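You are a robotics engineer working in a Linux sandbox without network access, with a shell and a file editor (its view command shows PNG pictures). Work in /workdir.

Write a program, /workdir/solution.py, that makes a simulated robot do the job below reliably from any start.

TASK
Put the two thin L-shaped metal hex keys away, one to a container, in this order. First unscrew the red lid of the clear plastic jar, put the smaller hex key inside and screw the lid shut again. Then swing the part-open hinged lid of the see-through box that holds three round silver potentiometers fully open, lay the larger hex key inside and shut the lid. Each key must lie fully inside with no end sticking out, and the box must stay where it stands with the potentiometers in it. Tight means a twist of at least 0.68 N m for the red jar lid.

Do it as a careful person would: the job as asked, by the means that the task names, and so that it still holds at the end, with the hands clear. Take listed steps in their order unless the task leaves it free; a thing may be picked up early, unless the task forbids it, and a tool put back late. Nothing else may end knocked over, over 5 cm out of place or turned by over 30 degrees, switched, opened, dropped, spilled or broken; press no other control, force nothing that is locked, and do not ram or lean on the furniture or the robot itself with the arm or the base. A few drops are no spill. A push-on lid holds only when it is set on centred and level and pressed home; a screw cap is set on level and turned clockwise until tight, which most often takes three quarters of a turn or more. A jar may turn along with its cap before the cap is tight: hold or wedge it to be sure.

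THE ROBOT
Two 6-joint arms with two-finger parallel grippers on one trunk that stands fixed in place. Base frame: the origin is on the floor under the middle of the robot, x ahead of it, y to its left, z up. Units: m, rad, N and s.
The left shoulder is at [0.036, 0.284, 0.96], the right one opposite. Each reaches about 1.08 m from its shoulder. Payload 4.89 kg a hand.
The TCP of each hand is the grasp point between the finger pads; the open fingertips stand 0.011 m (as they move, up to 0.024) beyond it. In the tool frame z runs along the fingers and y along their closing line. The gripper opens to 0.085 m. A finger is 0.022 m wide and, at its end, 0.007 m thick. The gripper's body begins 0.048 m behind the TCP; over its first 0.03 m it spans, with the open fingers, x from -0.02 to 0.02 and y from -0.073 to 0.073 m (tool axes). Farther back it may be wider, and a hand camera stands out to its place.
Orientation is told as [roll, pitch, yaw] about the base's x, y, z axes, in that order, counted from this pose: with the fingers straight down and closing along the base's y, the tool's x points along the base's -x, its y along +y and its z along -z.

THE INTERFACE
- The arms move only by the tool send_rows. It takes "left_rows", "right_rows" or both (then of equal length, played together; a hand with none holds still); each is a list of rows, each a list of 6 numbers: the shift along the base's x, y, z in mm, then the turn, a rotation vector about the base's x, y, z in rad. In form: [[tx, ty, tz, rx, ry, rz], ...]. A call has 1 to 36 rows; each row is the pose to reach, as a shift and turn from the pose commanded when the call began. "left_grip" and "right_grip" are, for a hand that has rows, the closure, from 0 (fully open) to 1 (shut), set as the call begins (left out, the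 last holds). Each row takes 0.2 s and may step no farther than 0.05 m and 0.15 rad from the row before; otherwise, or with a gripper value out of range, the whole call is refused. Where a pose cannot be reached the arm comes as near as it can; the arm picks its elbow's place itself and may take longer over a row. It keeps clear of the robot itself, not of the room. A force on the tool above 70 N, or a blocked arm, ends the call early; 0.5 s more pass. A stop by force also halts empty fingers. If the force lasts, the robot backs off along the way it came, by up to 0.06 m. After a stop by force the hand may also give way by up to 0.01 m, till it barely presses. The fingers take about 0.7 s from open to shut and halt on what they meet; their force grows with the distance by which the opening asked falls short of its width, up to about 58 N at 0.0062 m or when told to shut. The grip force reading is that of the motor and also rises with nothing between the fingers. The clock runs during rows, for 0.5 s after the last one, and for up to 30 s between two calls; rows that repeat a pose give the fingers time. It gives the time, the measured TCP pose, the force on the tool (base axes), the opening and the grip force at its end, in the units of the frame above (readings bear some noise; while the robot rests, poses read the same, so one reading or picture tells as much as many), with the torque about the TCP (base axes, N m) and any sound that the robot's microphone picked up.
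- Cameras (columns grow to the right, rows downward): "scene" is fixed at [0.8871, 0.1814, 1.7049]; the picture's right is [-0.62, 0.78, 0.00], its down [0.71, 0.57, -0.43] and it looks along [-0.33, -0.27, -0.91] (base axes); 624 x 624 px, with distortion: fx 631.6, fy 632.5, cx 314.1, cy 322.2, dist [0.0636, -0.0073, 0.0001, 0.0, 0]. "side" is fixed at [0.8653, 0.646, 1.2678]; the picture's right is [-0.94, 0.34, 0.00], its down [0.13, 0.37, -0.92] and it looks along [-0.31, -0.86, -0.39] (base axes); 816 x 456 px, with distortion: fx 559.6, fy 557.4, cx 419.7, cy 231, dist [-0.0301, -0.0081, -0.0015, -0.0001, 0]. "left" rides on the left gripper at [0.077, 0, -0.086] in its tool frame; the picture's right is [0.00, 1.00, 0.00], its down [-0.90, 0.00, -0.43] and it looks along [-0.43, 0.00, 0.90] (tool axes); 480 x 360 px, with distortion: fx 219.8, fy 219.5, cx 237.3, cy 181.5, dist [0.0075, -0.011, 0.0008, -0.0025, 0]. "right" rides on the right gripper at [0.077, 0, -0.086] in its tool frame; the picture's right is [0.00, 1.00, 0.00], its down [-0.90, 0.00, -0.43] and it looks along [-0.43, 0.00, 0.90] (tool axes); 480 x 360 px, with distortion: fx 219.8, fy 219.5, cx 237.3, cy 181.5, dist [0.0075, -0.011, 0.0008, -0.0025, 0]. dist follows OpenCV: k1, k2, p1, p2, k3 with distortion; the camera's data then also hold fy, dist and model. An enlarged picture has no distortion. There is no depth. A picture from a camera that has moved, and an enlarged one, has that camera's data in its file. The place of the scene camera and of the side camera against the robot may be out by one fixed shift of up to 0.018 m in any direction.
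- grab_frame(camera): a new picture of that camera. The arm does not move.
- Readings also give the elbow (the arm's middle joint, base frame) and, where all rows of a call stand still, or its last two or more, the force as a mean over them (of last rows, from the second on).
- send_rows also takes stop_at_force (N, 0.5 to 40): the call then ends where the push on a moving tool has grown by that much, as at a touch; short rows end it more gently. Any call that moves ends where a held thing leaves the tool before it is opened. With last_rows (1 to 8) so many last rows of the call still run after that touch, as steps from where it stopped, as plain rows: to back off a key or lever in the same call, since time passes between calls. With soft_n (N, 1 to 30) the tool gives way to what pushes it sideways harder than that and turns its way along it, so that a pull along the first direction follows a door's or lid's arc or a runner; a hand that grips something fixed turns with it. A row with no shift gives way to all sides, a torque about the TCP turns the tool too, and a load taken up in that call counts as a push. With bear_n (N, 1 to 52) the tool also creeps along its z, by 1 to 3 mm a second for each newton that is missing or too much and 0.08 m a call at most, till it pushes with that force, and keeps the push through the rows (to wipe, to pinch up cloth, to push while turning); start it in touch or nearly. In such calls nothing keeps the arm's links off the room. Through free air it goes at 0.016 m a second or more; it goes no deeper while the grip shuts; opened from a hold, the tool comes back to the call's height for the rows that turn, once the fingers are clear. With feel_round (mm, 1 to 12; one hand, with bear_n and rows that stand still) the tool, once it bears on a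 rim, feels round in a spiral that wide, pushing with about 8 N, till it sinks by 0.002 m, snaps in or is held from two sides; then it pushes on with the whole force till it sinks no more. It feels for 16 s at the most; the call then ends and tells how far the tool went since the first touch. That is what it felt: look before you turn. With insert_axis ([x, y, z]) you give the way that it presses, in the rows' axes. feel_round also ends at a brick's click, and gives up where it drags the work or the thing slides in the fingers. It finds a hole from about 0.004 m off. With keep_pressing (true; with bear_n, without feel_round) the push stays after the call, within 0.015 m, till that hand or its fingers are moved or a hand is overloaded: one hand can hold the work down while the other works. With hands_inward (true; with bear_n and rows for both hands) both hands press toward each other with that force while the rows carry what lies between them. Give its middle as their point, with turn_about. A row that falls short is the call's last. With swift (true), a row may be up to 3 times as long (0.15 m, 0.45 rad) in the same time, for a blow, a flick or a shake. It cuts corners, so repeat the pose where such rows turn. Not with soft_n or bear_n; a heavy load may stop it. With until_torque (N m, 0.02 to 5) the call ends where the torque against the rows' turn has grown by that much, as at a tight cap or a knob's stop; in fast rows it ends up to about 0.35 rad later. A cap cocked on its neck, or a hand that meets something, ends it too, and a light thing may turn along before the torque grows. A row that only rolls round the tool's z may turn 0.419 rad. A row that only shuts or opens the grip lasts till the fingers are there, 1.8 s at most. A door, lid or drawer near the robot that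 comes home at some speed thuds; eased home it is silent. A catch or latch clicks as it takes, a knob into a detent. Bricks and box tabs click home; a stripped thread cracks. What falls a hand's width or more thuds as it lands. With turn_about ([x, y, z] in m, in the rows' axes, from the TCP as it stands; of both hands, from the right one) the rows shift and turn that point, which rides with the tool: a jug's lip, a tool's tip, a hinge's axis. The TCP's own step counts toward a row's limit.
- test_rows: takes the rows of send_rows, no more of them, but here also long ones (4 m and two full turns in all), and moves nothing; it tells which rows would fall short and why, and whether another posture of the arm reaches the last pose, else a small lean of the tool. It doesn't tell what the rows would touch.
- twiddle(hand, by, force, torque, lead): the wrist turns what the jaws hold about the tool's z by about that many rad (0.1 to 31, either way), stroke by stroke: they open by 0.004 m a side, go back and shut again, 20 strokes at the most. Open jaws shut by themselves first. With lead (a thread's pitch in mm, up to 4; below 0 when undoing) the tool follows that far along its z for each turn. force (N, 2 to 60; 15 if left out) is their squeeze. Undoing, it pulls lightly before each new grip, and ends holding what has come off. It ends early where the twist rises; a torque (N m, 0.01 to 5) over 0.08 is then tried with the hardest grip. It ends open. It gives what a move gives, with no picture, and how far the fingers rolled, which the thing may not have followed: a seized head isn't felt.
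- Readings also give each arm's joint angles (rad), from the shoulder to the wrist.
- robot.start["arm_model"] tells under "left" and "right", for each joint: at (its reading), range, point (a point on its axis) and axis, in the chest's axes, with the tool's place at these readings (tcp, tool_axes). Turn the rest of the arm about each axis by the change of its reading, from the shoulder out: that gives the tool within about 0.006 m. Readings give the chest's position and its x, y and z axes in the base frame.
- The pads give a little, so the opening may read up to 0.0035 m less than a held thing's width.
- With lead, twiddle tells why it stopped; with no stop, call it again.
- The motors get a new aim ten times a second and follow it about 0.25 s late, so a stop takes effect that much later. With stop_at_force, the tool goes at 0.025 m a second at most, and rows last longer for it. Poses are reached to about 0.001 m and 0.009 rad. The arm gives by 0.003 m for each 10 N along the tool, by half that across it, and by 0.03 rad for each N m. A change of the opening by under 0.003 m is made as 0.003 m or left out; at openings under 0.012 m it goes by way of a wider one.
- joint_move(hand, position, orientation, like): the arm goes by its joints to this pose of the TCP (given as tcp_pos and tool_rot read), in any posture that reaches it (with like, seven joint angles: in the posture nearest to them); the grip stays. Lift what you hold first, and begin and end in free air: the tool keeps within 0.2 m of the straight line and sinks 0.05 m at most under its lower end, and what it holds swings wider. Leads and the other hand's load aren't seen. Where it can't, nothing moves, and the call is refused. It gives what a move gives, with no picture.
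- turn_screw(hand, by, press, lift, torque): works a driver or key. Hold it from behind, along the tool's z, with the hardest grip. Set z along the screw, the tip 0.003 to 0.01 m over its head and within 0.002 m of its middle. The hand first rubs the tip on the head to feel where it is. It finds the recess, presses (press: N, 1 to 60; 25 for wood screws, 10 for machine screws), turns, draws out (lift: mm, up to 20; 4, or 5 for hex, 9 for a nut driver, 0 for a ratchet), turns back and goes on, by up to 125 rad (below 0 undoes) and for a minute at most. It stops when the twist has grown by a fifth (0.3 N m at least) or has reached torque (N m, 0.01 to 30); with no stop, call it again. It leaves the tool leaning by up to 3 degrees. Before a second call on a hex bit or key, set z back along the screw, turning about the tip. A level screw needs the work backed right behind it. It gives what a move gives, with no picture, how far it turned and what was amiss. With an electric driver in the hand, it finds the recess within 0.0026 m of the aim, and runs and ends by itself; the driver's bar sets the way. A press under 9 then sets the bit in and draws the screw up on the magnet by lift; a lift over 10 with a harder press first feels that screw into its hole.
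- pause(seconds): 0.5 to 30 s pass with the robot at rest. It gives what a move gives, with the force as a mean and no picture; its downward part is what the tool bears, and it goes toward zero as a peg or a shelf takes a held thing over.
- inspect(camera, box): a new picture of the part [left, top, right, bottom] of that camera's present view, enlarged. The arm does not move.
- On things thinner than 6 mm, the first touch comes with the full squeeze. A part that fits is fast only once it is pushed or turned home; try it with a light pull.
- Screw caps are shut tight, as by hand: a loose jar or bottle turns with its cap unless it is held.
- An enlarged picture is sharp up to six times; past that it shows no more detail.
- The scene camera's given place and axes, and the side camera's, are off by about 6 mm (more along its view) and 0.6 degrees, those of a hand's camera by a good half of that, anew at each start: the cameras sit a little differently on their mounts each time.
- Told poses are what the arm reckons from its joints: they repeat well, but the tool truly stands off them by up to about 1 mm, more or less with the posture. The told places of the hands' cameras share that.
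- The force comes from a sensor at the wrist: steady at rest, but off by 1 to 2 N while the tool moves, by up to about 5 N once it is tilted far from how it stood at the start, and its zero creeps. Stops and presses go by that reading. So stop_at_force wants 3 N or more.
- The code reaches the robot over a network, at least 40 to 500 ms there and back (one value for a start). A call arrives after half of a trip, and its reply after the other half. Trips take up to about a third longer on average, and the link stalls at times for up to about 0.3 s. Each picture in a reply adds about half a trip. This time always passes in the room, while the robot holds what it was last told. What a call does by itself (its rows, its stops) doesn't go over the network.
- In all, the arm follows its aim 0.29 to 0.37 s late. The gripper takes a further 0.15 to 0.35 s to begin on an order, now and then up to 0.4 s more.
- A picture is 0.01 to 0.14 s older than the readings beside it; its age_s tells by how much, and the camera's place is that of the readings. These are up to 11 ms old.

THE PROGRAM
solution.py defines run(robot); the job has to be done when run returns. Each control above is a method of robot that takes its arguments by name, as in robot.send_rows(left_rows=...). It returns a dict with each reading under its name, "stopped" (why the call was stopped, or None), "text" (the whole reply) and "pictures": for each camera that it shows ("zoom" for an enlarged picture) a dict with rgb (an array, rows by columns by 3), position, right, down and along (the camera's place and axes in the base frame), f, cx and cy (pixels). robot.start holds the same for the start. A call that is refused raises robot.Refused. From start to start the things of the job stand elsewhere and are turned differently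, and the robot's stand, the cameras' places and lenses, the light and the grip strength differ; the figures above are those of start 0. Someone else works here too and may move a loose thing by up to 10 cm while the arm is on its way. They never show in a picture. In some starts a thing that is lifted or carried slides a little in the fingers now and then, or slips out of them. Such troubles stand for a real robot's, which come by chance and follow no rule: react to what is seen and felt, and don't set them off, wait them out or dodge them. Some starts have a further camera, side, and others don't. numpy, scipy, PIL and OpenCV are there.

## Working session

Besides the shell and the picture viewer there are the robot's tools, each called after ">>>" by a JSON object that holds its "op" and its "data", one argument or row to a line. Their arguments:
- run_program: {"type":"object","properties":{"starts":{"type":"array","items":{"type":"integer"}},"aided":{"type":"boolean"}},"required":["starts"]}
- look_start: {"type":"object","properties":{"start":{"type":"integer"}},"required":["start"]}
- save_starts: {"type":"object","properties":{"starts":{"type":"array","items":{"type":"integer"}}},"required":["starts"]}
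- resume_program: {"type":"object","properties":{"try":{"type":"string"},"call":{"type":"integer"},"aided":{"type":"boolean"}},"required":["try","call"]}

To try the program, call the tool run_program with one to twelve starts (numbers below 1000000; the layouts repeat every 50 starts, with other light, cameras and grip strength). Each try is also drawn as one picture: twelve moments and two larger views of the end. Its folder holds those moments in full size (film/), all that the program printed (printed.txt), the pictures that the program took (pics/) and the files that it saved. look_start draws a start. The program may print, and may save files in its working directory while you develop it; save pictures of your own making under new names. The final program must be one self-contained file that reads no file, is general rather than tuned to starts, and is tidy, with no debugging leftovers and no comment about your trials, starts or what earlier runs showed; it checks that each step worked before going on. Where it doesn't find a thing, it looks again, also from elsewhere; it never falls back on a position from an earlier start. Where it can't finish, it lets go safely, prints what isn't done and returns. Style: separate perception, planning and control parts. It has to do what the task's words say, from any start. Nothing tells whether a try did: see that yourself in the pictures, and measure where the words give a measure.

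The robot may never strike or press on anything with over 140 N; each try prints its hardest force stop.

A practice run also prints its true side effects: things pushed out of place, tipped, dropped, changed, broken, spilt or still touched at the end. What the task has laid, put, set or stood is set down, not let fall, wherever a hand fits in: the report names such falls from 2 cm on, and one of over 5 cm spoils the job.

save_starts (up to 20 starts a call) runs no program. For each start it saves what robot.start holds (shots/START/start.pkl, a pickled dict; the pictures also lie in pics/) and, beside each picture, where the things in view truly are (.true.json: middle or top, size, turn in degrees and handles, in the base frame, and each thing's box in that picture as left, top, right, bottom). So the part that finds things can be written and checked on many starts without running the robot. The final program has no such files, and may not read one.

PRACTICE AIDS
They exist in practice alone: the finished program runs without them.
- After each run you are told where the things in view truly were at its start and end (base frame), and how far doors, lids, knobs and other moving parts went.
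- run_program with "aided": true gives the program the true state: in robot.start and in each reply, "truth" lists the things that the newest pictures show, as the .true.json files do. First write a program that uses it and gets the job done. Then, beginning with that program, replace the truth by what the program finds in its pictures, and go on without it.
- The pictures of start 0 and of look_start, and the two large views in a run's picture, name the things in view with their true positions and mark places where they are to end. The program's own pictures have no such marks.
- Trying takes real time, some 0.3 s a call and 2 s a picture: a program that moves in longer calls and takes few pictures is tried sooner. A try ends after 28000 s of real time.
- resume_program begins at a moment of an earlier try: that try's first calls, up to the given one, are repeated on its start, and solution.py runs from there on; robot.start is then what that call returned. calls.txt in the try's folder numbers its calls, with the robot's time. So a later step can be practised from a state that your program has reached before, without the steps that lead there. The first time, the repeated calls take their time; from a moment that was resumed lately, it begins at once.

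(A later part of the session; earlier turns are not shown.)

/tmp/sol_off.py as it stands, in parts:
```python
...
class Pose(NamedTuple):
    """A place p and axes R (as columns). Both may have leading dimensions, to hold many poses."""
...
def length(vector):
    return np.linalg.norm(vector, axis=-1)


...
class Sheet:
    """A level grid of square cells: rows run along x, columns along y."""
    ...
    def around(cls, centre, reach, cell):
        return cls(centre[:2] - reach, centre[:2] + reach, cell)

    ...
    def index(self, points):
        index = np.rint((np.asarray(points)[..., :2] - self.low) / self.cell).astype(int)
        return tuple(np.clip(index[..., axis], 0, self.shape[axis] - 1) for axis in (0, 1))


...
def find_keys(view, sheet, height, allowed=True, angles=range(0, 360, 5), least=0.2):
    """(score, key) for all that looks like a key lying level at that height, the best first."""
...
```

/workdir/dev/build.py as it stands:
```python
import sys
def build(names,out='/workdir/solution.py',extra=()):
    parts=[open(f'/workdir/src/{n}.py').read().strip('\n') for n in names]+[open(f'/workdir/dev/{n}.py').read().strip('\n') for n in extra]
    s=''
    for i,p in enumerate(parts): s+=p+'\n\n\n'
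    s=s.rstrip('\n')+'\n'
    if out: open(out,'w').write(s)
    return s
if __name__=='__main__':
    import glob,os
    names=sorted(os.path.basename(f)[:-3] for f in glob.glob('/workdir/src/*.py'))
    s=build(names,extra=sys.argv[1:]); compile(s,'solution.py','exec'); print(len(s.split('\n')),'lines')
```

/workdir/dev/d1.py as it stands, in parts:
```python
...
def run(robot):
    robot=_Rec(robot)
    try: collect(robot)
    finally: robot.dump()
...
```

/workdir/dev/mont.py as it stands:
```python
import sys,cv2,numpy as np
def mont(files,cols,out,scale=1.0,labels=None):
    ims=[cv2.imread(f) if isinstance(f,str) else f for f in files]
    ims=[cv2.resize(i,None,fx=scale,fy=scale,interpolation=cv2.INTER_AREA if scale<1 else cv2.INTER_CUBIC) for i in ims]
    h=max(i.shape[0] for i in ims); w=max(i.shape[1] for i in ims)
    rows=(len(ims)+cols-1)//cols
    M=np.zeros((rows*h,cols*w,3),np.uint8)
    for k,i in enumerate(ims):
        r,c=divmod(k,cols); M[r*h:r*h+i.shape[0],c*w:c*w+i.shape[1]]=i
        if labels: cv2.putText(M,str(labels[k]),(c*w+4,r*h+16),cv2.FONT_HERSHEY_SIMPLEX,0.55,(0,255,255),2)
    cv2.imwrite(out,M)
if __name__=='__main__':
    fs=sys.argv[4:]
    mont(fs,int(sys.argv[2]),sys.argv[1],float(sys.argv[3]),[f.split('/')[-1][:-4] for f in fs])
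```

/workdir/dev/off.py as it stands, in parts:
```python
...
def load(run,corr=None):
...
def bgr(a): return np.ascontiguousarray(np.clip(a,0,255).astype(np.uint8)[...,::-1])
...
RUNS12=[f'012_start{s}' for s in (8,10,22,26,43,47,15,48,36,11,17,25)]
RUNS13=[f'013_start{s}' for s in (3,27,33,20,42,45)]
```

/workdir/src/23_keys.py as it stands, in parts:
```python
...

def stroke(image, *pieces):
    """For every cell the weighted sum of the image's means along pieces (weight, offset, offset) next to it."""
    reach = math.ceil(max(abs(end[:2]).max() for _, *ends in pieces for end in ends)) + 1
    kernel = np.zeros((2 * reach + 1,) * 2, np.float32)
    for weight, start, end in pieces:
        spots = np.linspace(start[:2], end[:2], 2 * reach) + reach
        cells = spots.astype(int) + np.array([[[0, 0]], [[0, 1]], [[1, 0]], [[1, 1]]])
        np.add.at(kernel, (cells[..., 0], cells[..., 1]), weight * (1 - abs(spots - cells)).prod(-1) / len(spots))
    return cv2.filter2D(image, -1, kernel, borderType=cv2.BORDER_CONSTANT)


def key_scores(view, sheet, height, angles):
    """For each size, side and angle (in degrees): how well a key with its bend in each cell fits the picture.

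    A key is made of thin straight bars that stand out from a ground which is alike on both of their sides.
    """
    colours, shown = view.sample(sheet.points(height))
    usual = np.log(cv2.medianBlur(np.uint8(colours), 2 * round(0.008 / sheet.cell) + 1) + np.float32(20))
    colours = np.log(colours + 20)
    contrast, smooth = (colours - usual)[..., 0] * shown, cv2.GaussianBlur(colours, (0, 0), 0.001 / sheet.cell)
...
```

View /tmp/m.png

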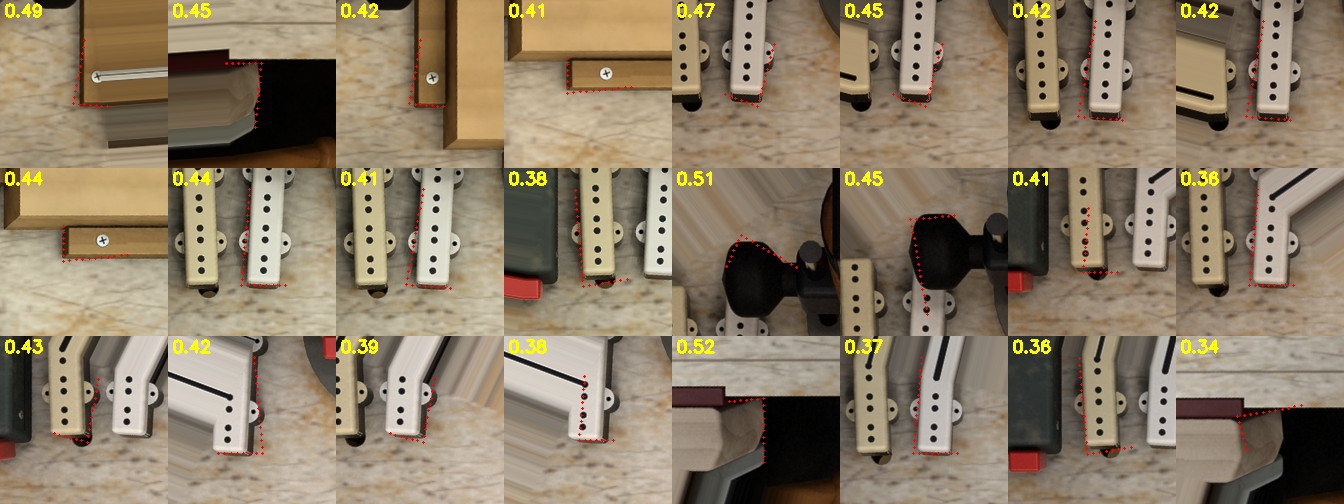

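```bash
cd /workdir && cat /tmp/bash_jobs.1000/13080f729891/stdout; ps aux --sort=-%cpu | head -4 | cut -c1-150; free -m; kill -- -$(cat /tmp/bash_jobs.1000/13080f729891/pid)
cat > /tmp/p.py <<'EOF'
exec(open('/workdir/dev/off.py').read())
import cProfile,pstats
cal=pickle.load(open('/tmp/cal.pkl','rb')); run=RUNS13[0]
corr={c:Pose(*v) for c,v in cal[run][0].items()}; H=cal[run][1]
V=load(run,corr); v=[v for v in V if v.tag=='tile'][1]
sh=Sheet.around(np.array([0.7,-0.05]),0.16,0.001)
cProfile.run('print(len(find_keys(v,sh,H+0.002)))','/tmp/prof'); pstats.Stats('/tmp/prof').sort_stats('tottime').print_stats(6)
EOF
timeout 100 python /tmp/p.py | cut -c1-150
```

```text
USER       PID %CPU %MEM    VSZ   RSS TTY      STAT START   TIME COMMAND
root         1  0.3  0.3  65516 13444 ?        S<Ll 04:28   0:22 /process_api --firecracker-init --addr 0.0.0.0:2024 --max-ws-buffer-size 32768 --bloc
               total        used        free      shared  buff/cache   available
Mem:            3984         469        3273          13         464        3515
Swap:              0           0           0
9
Sun Dec 27 06:27:20 2026    /tmp/prof

         117592 function calls in 6.281 seconds

   Ordered by: internal time
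   List reduced from 164 to 6 due to restriction <6>

   ncalls  tottime  percall  cumtime  percall filename:lineno(function)
     1008    5.685    0.006    5.685    0.006 {filter2D}
     8952    0.098    0.000    0.098    0.000 {method 'reduce' of 'numpy.ufunc' objects}
      720    0.088    0.000    0.088    0.000 /tmp/sol_off.py:507(both)
     1008    0.055    0.000    5.952    0.006 /tmp/sol_off.py:470(stroke)
     1944    0.043    0.000    0.043    0.000 {method 'at' of 'numpy.ufunc' objects}
```

```bash
cd /workdir && python - <<'EOF'
s=open('/workdir/src/23_keys.py').read()
a=s.index('def stroke'); b=s.index('def key_scores')
s=s[:a]+'''def stroke(image, *pieces):
    """For every cell the weighted sum of the image's means along pieces (weight, offset, offset) next to it."""
    reach = math.ceil(max(length(end) for _, *ends in pieces for end in ends))
    padded = cv2.copyMakeBorder(image, reach, reach, reach, reach, cv2.BORDER_CONSTANT)
    total = np.zeros_like(image)
    for weight, start, end in pieces:
        spots = np.rint(np.linspace(start[:2], end[:2], min(8, 1 + round(length(end - start))))).astype(int) + reach
        for row, column in spots:
            cv2.scaleAdd(padded[row:row + len(image), column:column + image.shape[1]], weight / len(spots), total, total)
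    return total


'''+s[b:]
open('/workdir/src/23_keys.py','w').write(s)
EOF
timeout 100 python /tmp/p.py | cut -c1-150 | head -14; timeout 500 python -u /tmp/k3.py 0.001
```

```text
12
Sun Dec 27 06:27:32 2026    /tmp/prof

         203799 function calls in 0.626 seconds

   Ordered by: internal time
   List reduced from 161 to 6 due to restriction <6>

   ncalls  tottime  percall  cumtime  percall filename:lineno(function)
    13680    0.205    0.000    0.205    0.000 {scaleAdd}
     9582    0.072    0.000    0.072    0.000 {method 'reduce' of 'numpy.ufunc' objects}
      720    0.055    0.000    0.055    0.000 /tmp/sol_off.py:508(both)
     1008    0.045    0.000    0.387    0.000 /tmp/sol_off.py:470(stroke)
     1008    0.031    0.000    0.031    0.000 {copyMakeBorder}
013_start3 l0.54* s0.44* l0.43* s0.41 s0.37 s0.34 s0.34 s0.32 s0.31 3.2s
013_start27 l0.65* l0.46 s0.43* s0.43* s0.37 s0.37 l0.33 l0.32 s0.32 3.1s
013_start33 s0.48 l0.48* s0.45* l0.39 s0.35 s0.33 s0.33 s0.31 s0.31 3.0s
013_start20 l0.50* s0.47* s0.46* s0.32 s0.31 s0.31 s0.30 s0.30 s0.30 3.0s
013_start42 l0.64* s0.57* s0.57* s0.57* s0.34 s0.34 s0.34 s0.33 s0.32 3.0s
013_start45 l0.56* s0.45* s0.30 s0.30 l0.29 l0.28 l0.27 s0.26 l0.25 3.0s
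012_start8 l0.47* s0.44* s0.43* s0.41 l0.41* s0.37 s0.35 s0.34 s0.34 3.3s
012_start10 l0.55* s0.45* s0.43 s0.40 s0.36 l0.36 l0.36 s0.35 l0.35 3.3s
012_start22 l0.63* s0.50* s0.48 s0.39 s0.34 s0.33 s0.32 s0.32 s0.32 3.3s
012_start26 s0.42* l0.41* s0.40 l0.38 s0.32 l0.31 s0.31 s0.31 s0.30 3.3s
012_start43 l0.60* s0.48* s0.47* s0.43 l0.36 l0.33 l0.33 l0.32 l0.32 3.3s
012_start47 s0.54* s0.54* l0.47* s0.35 s0.35 s0.33 s0.33 s0.32 s0.32 3.4s
012_start15 l0.58* s0.39* s0.39* s0.34 s0.31 s0.29 s0.28 s0.26 s0.25 3.4s
012_start48 l0.63* l0.63* s0.43* s0.41* l0.32 s0.31 l0.31 s0.31 l0.30 3.3s
012_start36 s0.48* l0.47* s0.41 l0.37 l0.36 s0.33 l0.31 s0.29 s0.29 3.5s
012_start11 l0.48 s0.47* l0.40* s0.38 l0.32 s0.31 s0.31 l0.29 s0.29 3.4s
012_start17 l0.51* s0.47* l0.46* s0.46* s0.40 s0.35 s0.32 s0.31 s0.30 3.2s
012_start25 s0.51* s0.51* l0.50* s0.31 l0.31 s0.30 s0.30 s0.30 s0.29 3.2s
```

View /tmp/m.png

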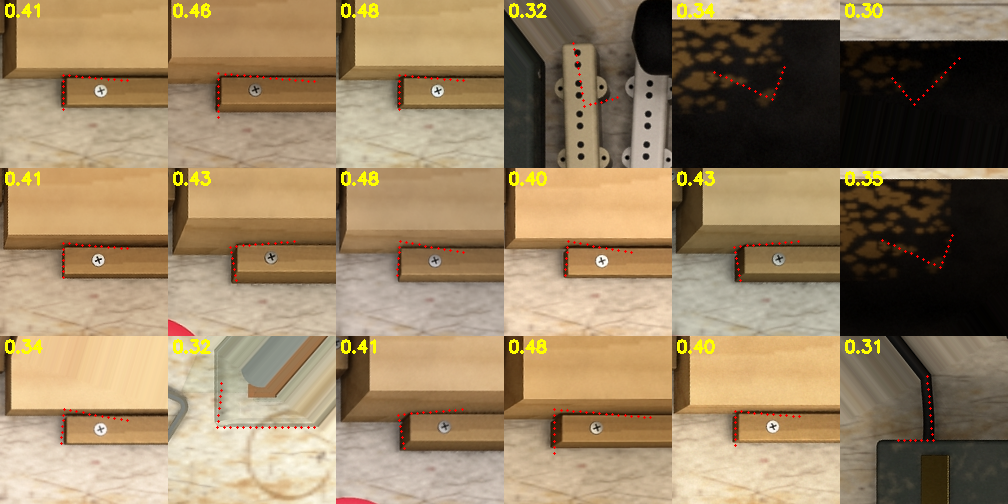

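```bash
cd /workdir && cat > /tmp/a.py <<'EOF'
exec(open('/workdir/dev/off.py').read())
cal=pickle.load(open('/tmp/cal.pkl','rb'))
ims=[]
for run in RUNS12[:6]:
    corr={c:Pose(*v) for c,v in cal[run][0].items()}; H=cal[run][1]
    V=load(run,corr); 
    ims+=[cv2.resize(bgr(v.rgb),(300,224)) for v in V if v.tag=='plastic jar']
for run in ('008_start0','010_start0'):
  fs=sorted(glob.glob(f'/workdir/runs/{run}/pics/*.png')); print(len(fs),[f.split('/')[-1] for f in fs])
mont(ims,3,'/tmp/m.png',1)
EOF
python /tmp/a.py; cat dev/e4.py dev/e6.py | cut -c1-220; cat runs/008_start0/printed.txt | cut -c1-200 | tail -40
```

```text
8 ['000_left.png', '000_right.png', '000_scene.png', '000_side.png', '033_side.png', '034_zoom.png', '035_left.png', '036_right.png']
16 ['046_right.png', '047_zoom.png', '052_right.png', '053_zoom.png', '056_right.png', '057_zoom.png', '059_right.png', '060_zoom.png', '061_side.png', '062_zoom.png', '067_zoom.png', '072_right.png', '073_zoom.png', '074_scene.png', '075_zoom.png', '077_zoom.png']
def tr(b,*names):
    for n in names:
        t=b.truth[n]; print('   ',n,t['centre'],t.get('yaw'),t.get('tilt'),t.get('foot_top_z'),t.get('now'))
def run(robot):
    b=Bot(robot)
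    ch=np.array(robot.start['chest position'])
    K={h:Kin(robot.start['arm_model'][h],ch) for h in('left','right')}
    T=b.truth
    jar=np.array(T['plastic jar']['centre'])
    psi=D(-30)
    R=Rz(psi)@Ry(D(-75))@Rz(np.pi)@R0
    a=R[:,2]
    hold=np.r_[jar[:2],0.898]-a*0.004
    pre=hold-a*0.12+[0,0,0.10]
    b.move('right',[0.7,-0.35,1.15])
    q,ok=K['left'].ik(pre,R,[0.6,0.6,1.2,0.3,-1.5,0]); print(q,ok)
    o=b.upd(robot.joint_move(hand='left',position=list(pre),orientation=list(R2rpy(R)),like=[q[0],q[1],0,*q[2:]]))
    b.sync('left'); b.show('left')
    b.move('left',hold-a*0.07,R)
    b.move('left',hold,R,step=0.01,stop_at_force=5)
    b.grip('left',1.0)
    top=np.r_[jar[:2],0.949]
    A=lambda d: Rz(psi+D(d))@R0
    b.move('right',top+[0,0,0.08],A(-48))
    b.move('right',top+[0,0,0.0],step=0.01,stop_at_force=5)
    p=top.copy()
    for i in range(8):
        b.grip('right',1.0,tag='grip'); f0=b.last['right_force'][2]
        p=p+[0,0,0.0008]
        b.move('right',p,A(48),tag='turn'); tr(b,'red jar lid','plastic jar')
        f1=b.last['right_force'][2]
        b.move('right',p+[0,0,0.005],step=0.002,tag='pull'); tr(b,'red jar lid','plastic jar')
        b.show('left')
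        if b.last['right_force'][2]>-3: break
        b.move('right',p,tag='back')
        b.grip('right',0.0)
        b.move('right',p,A(-48),astep=0.3,tag='return')
    b.move('right',p+[0,0,0.05],step=0.01,tag='lift'); tr(b,'red jar lid','plastic jar')
    b.zoom_at('side',jar+[-0.01,0,0.05],0.08,'z_1')
    b.pic('left','l_1')
    b.pic('right','r_1')
    b.move('right',R=A(0))
    b.move('right',p+[0,0,0.012],step=0.01)
    b.move('right',R=A(48))
    b.move('right',p-[0,0,0.01],step=0.002,stop_at_force=4,tag='set'); tr(b,'red jar lid','plastic jar')
    for i in range(8):
        o=b.move('right',b.cmd['right'][0]-[0,0,0.0008],A(-48),astep=0.1,until_torque=1.0,tag='screw'); tr(b,'red jar lid','plastic jar')
        if o['stopped']: break
        b.grip('right',0.0)
        b.move('right',None,A(48),astep=0.3,tag='return')
        b.grip('right',1.0,tag='grip')
    b.upd(robot.pause(seconds=1)); b.show('right'); b.show('left')
    b.grip('right',0.0)
    b.move('right',top+[0,0,0.08])
    b.grip('left',0.0)
    b.move('left',hold-a*0.07,R)
    tr(b,'red jar lid','plastic jar')
def run(robot):
    b=Bot(robot)
    print(robot.start.keys())
    h='right'
    jar=np.array([0.82,-0.172,0.86])
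    b.grip('left',0.0)
    b.move('left',b.pos('left')-b.rot('left')[:,2]*0.08)
    b.move('left',b.pos('left')+[-0.15,0.15,0.1])
    b.move(h,[0.78,-0.30,1.0],R0)
    b.move(h,[0.78,-0.30,0.89],R0)
    b.move(h,[0.78,-0.30,0.86],step=0.005,stop_at_force=3)
    tr(b,'red jar lid')
    b.grip(h,0)
    b.move(h,[0.78,-0.30,1.02],R0)
    # small key: corner (0.779,-0.0765) tip (0.7995,-0.1055) in picture
    tip=np.array([0.792+0.0078,-0.084-0.0218,0.86])+[0.001,0,0]; cor=np.array([0.792-0.0135,-0.084+0.008,0.86])+[0.001,0,0]
    d=(tip-cor)/np.linalg.norm(tip-cor); az=math.atan2(d[1],d[0]); print(az)
    R=Rz(az)@R0
    g=cor+d*0.02
    b.move(h,g+[0,0,0.13],R,grip=0.75)
    b.move(h,g+[0,0,0.06],R)
    b.zoom_at(h,g,0.04,'k0')
    b.move(h,g+[0,0,0.031],R)
    b.move(h,g+[0,0,0.015],R,step=0.002,stop_at_force=3)
    b.move(h,b.cmd[h][0]+[0,0,0.0005])
    b.zoom_at(h,g,0.04,'k1')
    b.grip(h,1.0); tr(b,'small hex key')
    b.zoom_at(h,g,0.04,'k2')
    b.move(h,g+[0,0,0.13],R); tr(b,'small hex key')
    b.zoom_at(h,b.pos(h)+R[:,2]*0.022,0.04,'k3')
    b.zoom_at('side',b.pos(h)+R[:,2]*0.022,0.04,'k4')
    b.move(h,jar+[0,0,0.13],R)
    b.move(h,jar+[0,0,0.05],R,step=0.005,stop_at_force=4); tr(b,'small hex key','plastic jar')
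    b.move(h,b.cmd[h][0]+[0,0,0.006]); tr(b,'small hex key','plastic jar')
    b.zoom_at('side',jar+[0,0,0.06],0.07,'k5')
    o=b.grip(h,0.87); print(o['text'][-300:]); tr(b,'small hex key','plastic jar')
    b.move(h,jar+[0,0,0.14],R)
    b.move(h,jar+[0.05,0,0.16],R0,grip=0)
    b.zoom_at(h,jar+[0,0,0.04],0.05,'k6')
    b.zoom_at('scene',jar+[0,0,0.04],0.06,'k7')
    tr(b,'small hex key','plastic jar')
    b.move(h,jar+[-0.2,-0.1,0.26],R0,grip=0)
    b.zoom_at('scene',jar+[0,0,0.04],0.06,'k7')
    plastic jar [0.821, -0.171, 0.903] -91.0 0 [0.86, 0.947] None
[52.3]  left p=[ 0.8177 -0.1672  0.8996] rpy=[  1.2  75.  151.3] F=[-2.3, 2.4, -0.8] T=[-0.27, -0.21, 0.46] w=0.0796 gf=57.1 q=[ 0.518  1.042  0.829  0.038 -1.566  0.005] stop=None
[54.2] lift right p=[ 0.8201 -0.1699  1.0014] rpy=[-0.1 -0.2 18.1] F=[0.3, 0.7, -0.7] T=[-0.12, 0.01, -0.01] w=0.0729 gf=56.9 q=[ 0.15   0.771  0.853  1.63   1.571 -0.166] stop=None
    red jar lid [0.823, -0.169, 0.993] -164.0 0 [0.984, 1.002] None
    plastic jar [0.82, -0.172, 0.903] -91.0 0 [0.86, 0.946] None
[57.3]  right p=[ 0.8202 -0.1699  1.0013] rpy=[  0.1  -0.1 -29.7] F=[0.9, 1.0, -0.1] T=[-0.16, 0.13, 0.0] w=0.0729 gf=56.9 q=[0.15  0.773 0.85  1.627 1.569 0.668] stop=None
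[58.9]  right p=[ 0.82   -0.1701  0.9635] rpy=[  0.1  -0.1 -29.6] F=[0.8, 0.5, 0.5] T=[-0.11, 0.12, 0.01] w=0.0729 gf=56.6 q=[0.15  0.785 0.927 1.714 1.571 0.667] stop=None
[61.1]  right p=[ 0.8199 -0.17    0.9635] rpy=[ 0.1 -0.1 18. ] F=[0.8, 0.7, -0.1] T=[-0.12, 0.13, 0.02] w=0.0729 gf=56.6 q=[ 0.148  0.785  0.927  1.712  1.569 -0.166] stop=None
[62.4] set right p=[ 0.8198 -0.1701  0.9635] rpy=[ 0.1 -0.1 17.9] F=[0.7, 0.9, 0.5] T=[-0.14, 0.09, 0.03] w=0.0729 gf=56.8 q=[ 0.148  0.785  0.927  1.714  1.569 -0.164] stop=stopped in row 3 (right ha
    red jar lid [0.822, -0.169, 0.955] -164.0 0 [0.946, 0.964] None
    plastic jar [0.82, -0.172, 0.903] -91.0 0 [0.86, 0.946] None
[66.6] screw right p=[ 0.8199 -0.1698  0.9621] rpy=[ -0.1   0.3 -77.7] F=[0.6, 0.6, 0.1] T=[-0.1, 0.1, 0.02] w=0.0729 gf=57.4 q=[0.148 0.787 0.925 1.71  1.567 1.504] stop=None
    red jar lid [0.821, -0.172, 0.954] 101.0 0 [0.944, 0.963] None
    plastic jar [0.82, -0.172, 0.903] -91.0 0 [0.86, 0.946] None
[68.0]  right p=[ 0.8199 -0.1698  0.9621] rpy=[ -0.1   0.3 -77.7] F=[0.6, 0.4, 0.1] T=[-0.09, 0.1, 0.02] w=0.085 gf=0.1 q=[0.148 0.787 0.925 1.71  1.567 1.504] stop=None
[70.0] return right p=[ 0.82   -0.1698  0.9624] rpy=[ 0.1  0.2 18.1] F=[1.2, 0.6, -0.1] T=[-0.09, 0.17, 0.0] w=0.085 gf=0.0 q=[ 0.15   0.789  0.922  1.707  1.569 -0.166] stop=None
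[72.2] grip right p=[ 0.8207 -0.1708  0.9644] rpy=[-0.3  0.1 17.9] F=[-0.2, -1.2, 3.8] T=[-0.2, 0.17, 0.03] w=0.0725 gf=57.5 q=[ 0.15   0.789  0.918  1.705  1.576 -0.162] stop=None
[76.4] screw right p=[ 0.82   -0.1715  0.963 ] rpy=[  0.1  -0.1 -77.9] F=[-0.3, -5.0, 3.9] T=[-0.16, 0.06, 0.09] w=0.0725 gf=56.8 q=[0.148 0.784 0.929 1.714 1.573 1.508] stop=None
    red jar lid [0.82, -0.171, 0.943] 5.0 0 [0.933, 0.952] None
    plastic jar [0.82, -0.171, 0.903] -91.0 0 [0.86, 0.946] None
[79.0]  right p=[ 0.8199 -0.1723  0.963 ] rpy=[  0.1  -0.1 -77.9] F=[0.3, 0.1, -0.1] T=[-0.02, 0.03, 0.03] w=0.085 gf=0.0 q=[0.147 0.784 0.932 1.716 1.573 1.508] stop=None
[81.0] return right p=[ 0.8204 -0.1697  0.962 ] rpy=[ 0.2  0.1 18.3] F=[0.2, 0.1, 0.4] T=[-0.04, 0.0, 0.03] w=0.085 gf=0.1 q=[ 0.148  0.789  0.922  1.709  1.569 -0.171] stop=None
[83.2] grip right p=[ 0.8208 -0.1709  0.9633] rpy=[-0.4 -0.1 18.2] F=[5.0, -3.1, 2.4] T=[-0.06, 0.07, 0.0] w=0.0729 gf=56.9 q=[ 0.15   0.785  0.927  1.716  1.578 -0.168] stop=None
[87.4] screw right p=[ 0.8203 -0.1717  0.9626] rpy=[ -0.1  -0.1 -77.6] F=[0.5, -5.1, 3.6] T=[-0.21, 0.01, 0.09] w=0.0729 gf=57.2 q=[0.148 0.787 0.925 1.71  1.573 1.503] stop=None
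    red jar lid [0.82, -0.17, 0.942] -91.0 0 [0.932, 0.951] None
    plastic jar [0.82, -0.171, 0.903] -91.0 0 [0.86, 0.947] None
[89.7]  right p=[ 0.8203 -0.1726  0.9623] rpy=[  0.   -0.1 -77.7] F=[1.0, 0.6, -0.1] T=[-0.11, 0.15, 0.01] w=0.085 gf=0.1 q=[0.147 0.785 0.93  1.716 1.573 1.503] stop=None
[91.7] return right p=[ 0.8202 -0.1698  0.9611] rpy=[ 0.1  0.2 18.1] F=[0.8, -0.3, 0.2] T=[0.03, 0.11, 0.0] w=0.085 gf=0.0 q=[ 0.15   0.789  0.923  1.71   1.569 -0.166] stop=None
[93.9] grip right p=[ 0.8203 -0.1706  0.9624] rpy=[-0.3  0.  18.2] F=[2.0, -1.6, 4.1] T=[-0.12, 0.09, -0.01] w=0.0733 gf=57.7 q=[ 0.15   0.787  0.927  1.716  1.576 -0.168] stop=None
[97.6] screw right p=[ 0.8202 -0.1719  0.9615] rpy=[ -0.3   0.  -53.7] F=[-0.4, 0.0, 1.1] T=[-0.2, 0.07, -0.28] w=0.0733 gf=57.5 q=[0.148 0.787 0.925 1.71  1.574 1.084] stop=stopped in row 14 (right h
    red jar lid [0.819, -0.171, 0.941] -163.0 1 [0.931, 0.95] None
    plastic jar [0.819, -0.172, 0.903] -92.0 1 [0.86, 0.947] None
[99.2]  right p=[ 0.8204 -0.1716  0.9616] rpy=[ -0.2  -0.1 -53.6] F=[0.8, 1.2, 0.2] T=[-0.23, -0.16, -0.3] w=0.0733 gf=57.0 q=[0.148 0.787 0.925 1.71  1.574 1.086] stop=None
[99.2]  left p=[ 0.8163 -0.1673  0.8995] rpy=[  1.4  74.8 150.5] F=[-5.1, -0.1, -0.4] T=[-0.08, -0.1, 0.71] w=0.0796 gf=56.9 q=[ 0.513  1.037  0.838  0.038 -1.543  0.   ] stop=None
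[100.8]  right p=[ 0.8204 -0.1716  0.9614] rpy=[ -0.2  -0.1 -52.9] F=[0.0, -0.2, -0.6] T=[-0.01, 0.02, 0.01] w=0.085 gf=0.1 q=[0.148 0.787 0.927 1.712 1.574 1.072] stop=None
[102.0]  right p=[ 0.82   -0.1702  1.0286] rpy=[ -0.2  -0.1 -52.9] F=[0.0, -0.2, -1.1] T=[-0.01, -0.01, 0.02] w=0.085 gf=0.1 q=[0.15  0.775 0.778 1.552 1.574 1.073] stop=None
[103.2]  left p=[ 0.8161 -0.1672  0.8993] rpy=[  1.5  74.8 149.8] F=[-5.3, -0.1, -1.7] T=[-0.15, -0.37, 0.44] w=0.085 gf=0.1 q=[ 0.51   1.035  0.841  0.038 -1.527 -0.005] stop=None
[104.4]  left p=[ 0.7575 -0.1334  0.9178] rpy=[  1.4  74.9 149.8] F=[-5.1, 0.0, -1.4] T=[-0.15, -0.32, 0.41] w=0.085 gf=0.2 q=[ 0.508  0.84   1.169  0.175 -1.525 -0.005] stop=None
    red jar lid [0.819, -0.171, 0.941] -164.0 0 [0.932, 0.95] None
    plastic jar [0.819, -0.171, 0.903] -93.0 0 [0.86, 0.946] None
```

View /tmp/m.png

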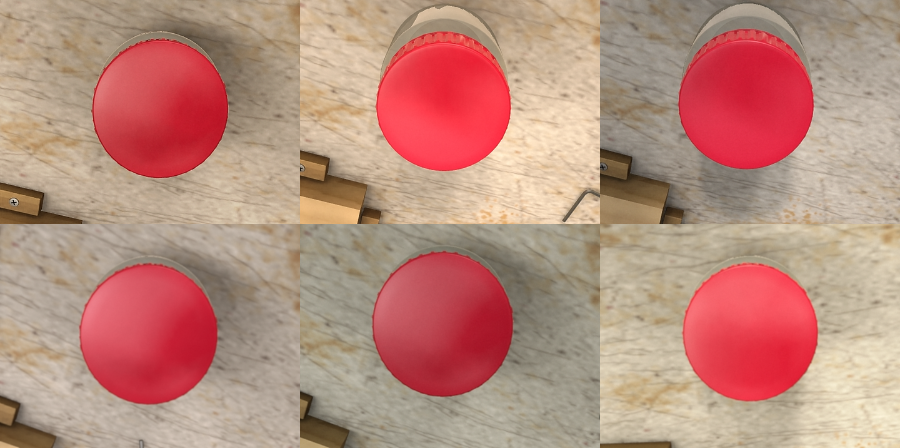

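```bash
cd /workdir/runs/010_start0/pics && python /workdir/dev/mont.py /tmp/m.png 4 0.62 053_zoom.png 057_zoom.png 060_zoom.png 059_right.png 062_zoom.png 067_zoom.png 073_zoom.png 077_zoom.png; cat ../printed.txt | cut -c1-170 | tail -28
```

```text
[73.8]  right p=[ 0.7908 -0.0916  0.8842] rpy=[ -0.2   0.  -54.5] F=[0.8, 0.4, -0.4] T=[-0.1, 0.1, 0.02] w=0.0215 gf=0.1 q=[0.255 0.841 1.033 1.871 1.573 1.206] stop=stop
[74.8]  right p=[ 0.7908 -0.0916  0.8842] rpy=[ -0.2   0.  -54.5] F=[0.5, 0.6, -0.5] T=[-0.12, 0.07, 0.01] w=0.0215 gf=0.0 q=[0.255 0.841 1.033 1.871 1.573 1.206] stop=No
[76.9]  right p=[ 0.7908 -0.0916  0.8843] rpy=[ -0.2   0.  -54.5] F=[0.7, 0.5, -0.5] T=[-0.1, 0.1, 0.02] w=0.0035 gf=53.0 q=[0.255 0.841 1.033 1.869 1.573 1.206] stop=Non
    small hex key [0.793, -0.084, 0.862] 159.0 0 [0.86, 0.864] None
[78.8]  right p=[ 0.7911 -0.0927  0.9894] rpy=[  0.   -0.1 -54.5] F=[0.8, 0.1, -1.1] T=[-0.01, 0.11, 0.01] w=0.0035 gf=53.1 q=[0.253 0.78  0.869 1.649 1.573 1.204] stop=N
    small hex key [0.793, -0.085, 0.967] 159.0 0 [0.965, 0.969] None
[81.2]  right p=[ 0.82   -0.1726  0.9892] rpy=[  0.   -0.1 -54.5] F=[0.7, 0.6, -0.7] T=[-0.13, 0.11, 0.03] w=0.0035 gf=53.4 q=[0.147 0.775 0.88  1.655 1.573 1.098] stop=N
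[84.8]  right p=[ 0.82   -0.1724  0.9252] rpy=[  0.   -0.1 -54.5] F=[0.4, 0.4, 0.4] T=[-0.09, 0.08, 0.03] w=0.0035 gf=53.0 q=[0.147 0.803 0.993 1.798 1.573 1.098] stop=st
    small hex key [0.822, -0.164, 0.903] 159.0 0 [0.901, 0.905] None
    plastic jar [0.82, -0.172, 0.903] -91.0 0 [0.86, 0.946] None
[85.8]  right p=[ 0.8199 -0.1726  0.9317] rpy=[  0.   -0.1 -54.5] F=[0.5, 1.4, -0.6] T=[-0.2, 0.09, -0.01] w=0.0035 gf=53.6 q=[0.147 0.799 0.984 1.785 1.573 1.098] stop=N
    small hex key [0.822, -0.164, 0.909] 159.0 0 [0.907, 0.911] None
    plastic jar [0.82, -0.172, 0.903] -91.0 0 [0.86, 0.946] None
[87.5]  right p=[ 0.8199 -0.1725  0.9315] rpy=[  0.   -0.1 -54.5] F=[0.4, 1.2, -0.5] T=[-0.17, 0.07, -0.01] w=0.0109 gf=0.0 q=[0.147 0.799 0.984 1.785 1.573 1.098] stop=N
9
right_grasp_force: 0.0
right_joint angles: [0.147, 0.799, 0.0, 0.984, 1.785, 1.573, 1.098]
right_elbow: [0.3599, -0.3678, 1.256]
right joints allow a turn about the tool's z of: [1.92, -4.014]
chest position: [0.0001, -0.0001, 0.9599]
chest axes: [[1.0, 0.0, 0.0], [0.0, 1.0, 0.0], [0.0, 0.0, 1.0]]
    small hex key [0.822, -0.164, 0.866] 160.0 0 [0.864, 0.868] None
    plastic jar [0.82, -0.172, 0.903] -91.0 0 [0.86, 0.946] None
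[88.7]  right p=[ 0.8198 -0.1725  1.0001] rpy=[  0.1   0.3 -54.5] F=[1.1, 1.6, -0.1] T=[-0.25, 0.16, 0.0] w=0.0109 gf=0.0 q=[0.145 0.771 0.857 1.628 1.566 1.096] stop=Non
[91.1]  right p=[ 0.8701 -0.1723  1.0202] rpy=[ 0.3  0.2 -0.1] F=[0.4, -0.3, -0.6] T=[0.01, 0.06, 0.03] w=0.085 gf=0.0 q=[0.136 0.969 0.445 1.41  1.566 0.138] stop=None
    small hex key [0.822, -0.164, 0.866] 160.0 0 [0.864, 0.868] None
    plastic jar [0.82, -0.172, 0.903] -91.0 0 [0.86, 0.946] None
[94.6]  right p=[ 0.6196 -0.2719  1.1202] rpy=[ 0.3  0.1 -0.2] F=[0.6, 0.7, 0.3] T=[-0.12, 0.09, 0.02] w=0.085 gf=0.0 q=[0.023 0.169 1.443 1.611 1.566 0.026] stop=None
```

View /tmp/m.png

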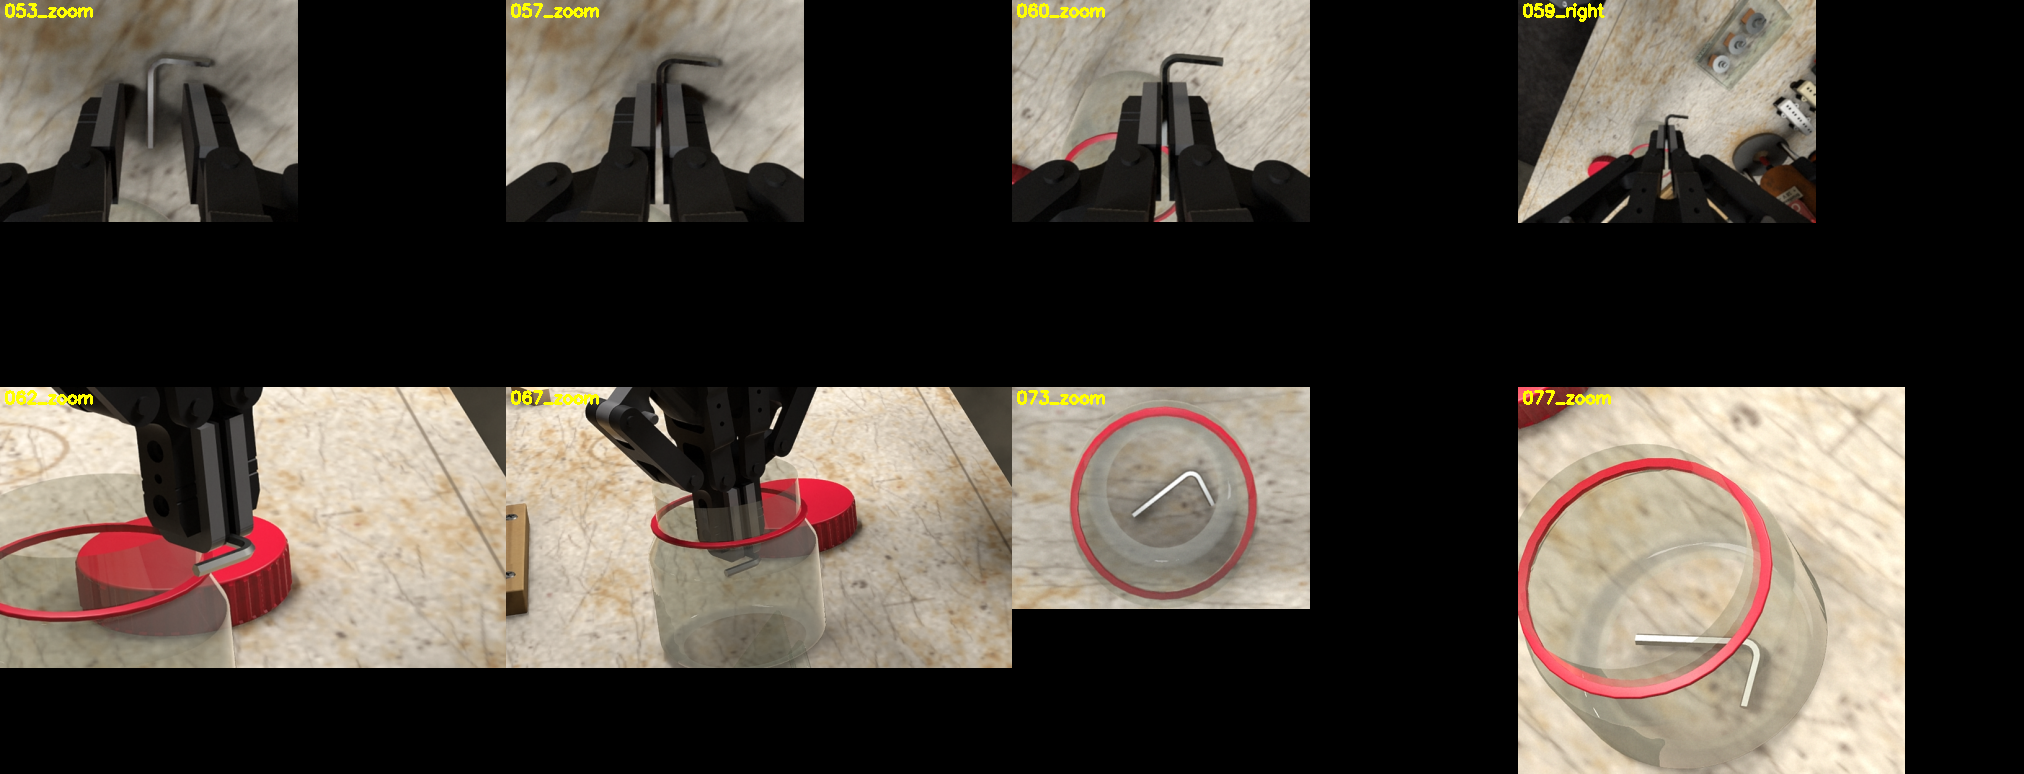

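```bash
cd /workdir && cat > /tmp/a.py <<'EOF'
exec(open('/workdir/dev/off.py').read())
cal=pickle.load(open('/tmp/cal.pkl','rb'))
ims=[]
for run in RUNS12[:4]:
    corr={c:Pose(*v) for c,v in cal[run][0].items()}; H=cal[run][1]
    V=load(run,corr); 
    for tag in ('scenebox','clear parts box','boxside'):
        v=[v for v in V if v.tag==tag][0]; ims.append(cv2.resize(bgr(v.rgb),None,fx=358/v.size[1],fy=358/v.size[1]))
mont(ims,3,'/tmp/m.png',1)
EOF
python /tmp/a.py
```

```text
(no output)
```

View /tmp/m.png

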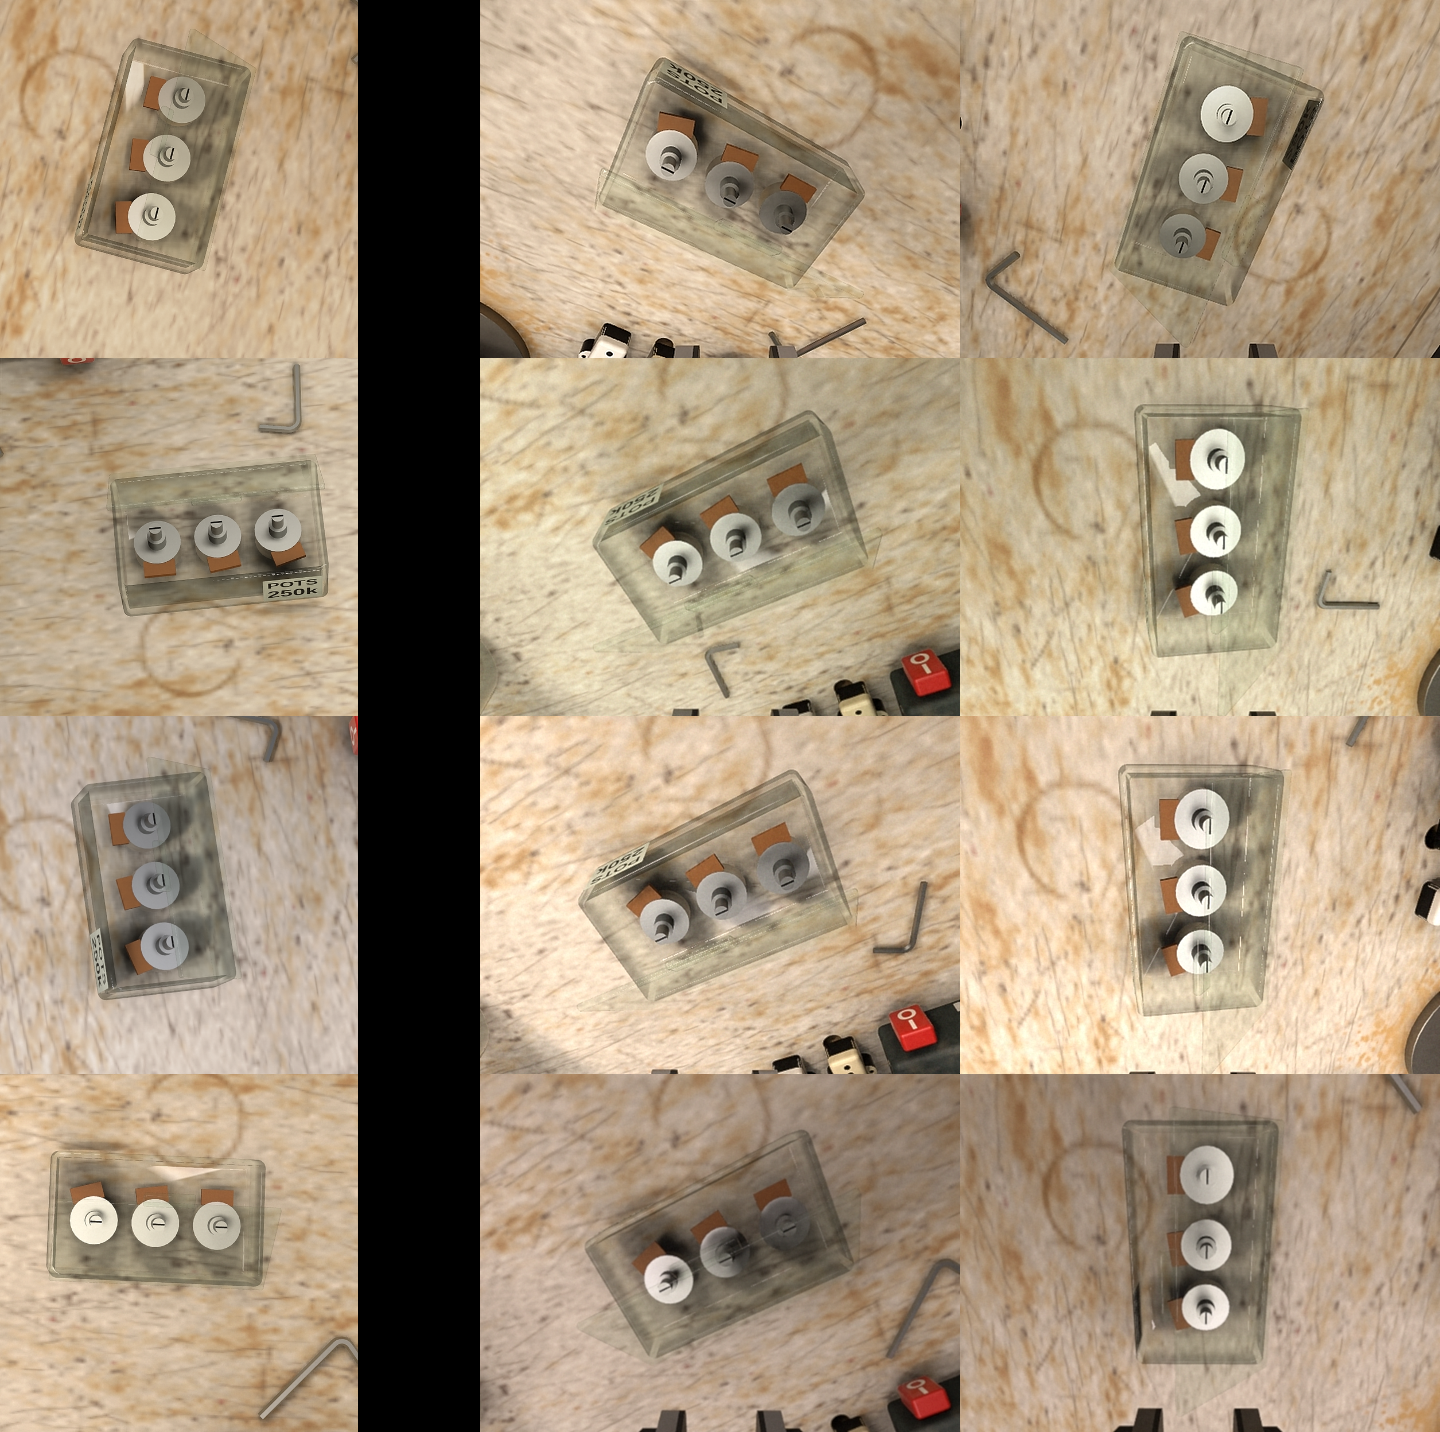

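```bash
cd /workdir/runs/009_start0/pics && ls; cat ../../../dev/e5.py | cut -c1-200; python /workdir/dev/mont.py /tmp/m.png 4 0.7 *zoom*.png
```

```text
000_left.json
000_left.png
000_right.json
000_right.png
000_scene.json
000_scene.png
000_side.json
000_side.png
003_scene.json
003_scene.png
004_zoom.json
004_zoom.png
006_left.json
006_left.png
007_zoom.json
007_zoom.png
010_left.json
010_left.png
011_zoom.json
011_zoom.png
012_side.json
012_side.png
013_zoom.json
013_zoom.png
032_zoom.json
032_zoom.png
034_left.json
034_left.png
035_zoom.json
035_zoom.png
038_left.json
038_left.png
039_zoom.json
039_zoom.png
040_zoom.json
040_zoom.png
064_zoom.json
064_zoom.png
066_left.json
066_left.png
067_zoom.json
067_zoom.png
070_left.json
070_left.png
071_zoom.json
071_zoom.png
072_zoom.json
072_zoom.png
def run(robot):
    b=Bot(robot)
    T=b.truth
    box=np.array(T['clear parts box']['centre']); piv=np.array(T['clear box lid']['pivot'])
    u=lambda a: np.array([-math.cos(D(a)),0,math.sin(D(a))])
    def looks(n):
        b.move('left',box+[-0.10,0.06,0.19],R0)
        b.zoom_at('scene',box+[0.015,0,0.02],0.09,'s_'+n)
        b.move('left',box+[-0.03,0.0,0.15],R0)
        b.zoom_at('left',box+[0.015,0,0.03],0.085,'a_'+n)
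        b.move('left',box+[0.01,0.05,0.15],Rz(D(-90))@Ry(D(-15))@R0)
        b.zoom_at('left',box+[0.015,0,0.03],0.085,'b_'+n)
        b.zoom_at('side',box+[0.015,0,0.03],0.07,'d_'+n)
        b.move('left',box+[-0.06,0.0,0.15],R0)
    b.grip('left',1.0)
    looks('50')
    R=Ry(D(-50))@R0
    corner=R@np.array([-0.010,0,0.023])
    at=lambda a,r=0.052: piv+r*u(a)-corner
    b.move('left',at(30)+[-0.05,0,0.06],R)
    b.move('left',at(35)+[-0.03,0,0.01],R)
    b.move('left',at(35),R,step=0.01); tr(b,'clear box lid','clear parts box')
    for a0,a1 in((35,60),(60,90),(90,110),(110,115),(115,118),(118,121),(121,124),(124,127)):
        path(b,'left',[at(a) for a in np.linspace(a0,a1,max(2,(a1-a0)//4))[1:]],tag=str(a1)); tr(b,'clear box lid','clear parts box')
    b.move('left',at(100)+[-0.02,0,0.04],step=0.01); tr(b,'clear box lid','clear parts box')
    looks('120')
    R=Ry(D(-10))@R0
    corner=R@np.array([0.011,0,0.024]); w=-R[:,2]
    def at(a): return (piv+0.069*u(a)-0.013*w if a>80 else piv+0.056*u(a))-corner
    b.move('left',at(130)+[0,0,0.05],R)
    b.move('left',at(130),R,step=0.01); tr(b,'clear box lid','clear parts box')
    for a0,a1 in((130,115),(115,100),(100,80),(80,50),(50,20),(20,10),(10,6)):
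        path(b,'left',[at(a) for a in np.linspace(a0,a1,max(2,(a0-a1)//4))[1:]],tag=str(a1)); tr(b,'clear box lid','clear parts box')
    for i in range(6):
        o=b.move('left',b.cmd['left'][0]-[0,0,0.001],hold=2); tr(b,'clear box lid','clear parts box'); print([l for l in o['text'].split('\n') if 'sound' in l or 'click' in l or 'heard' in l])
    b.move('left',b.cmd['left'][0]+[0,0,0.04]); tr(b,'clear box lid','clear parts box')
    looks('0')
```

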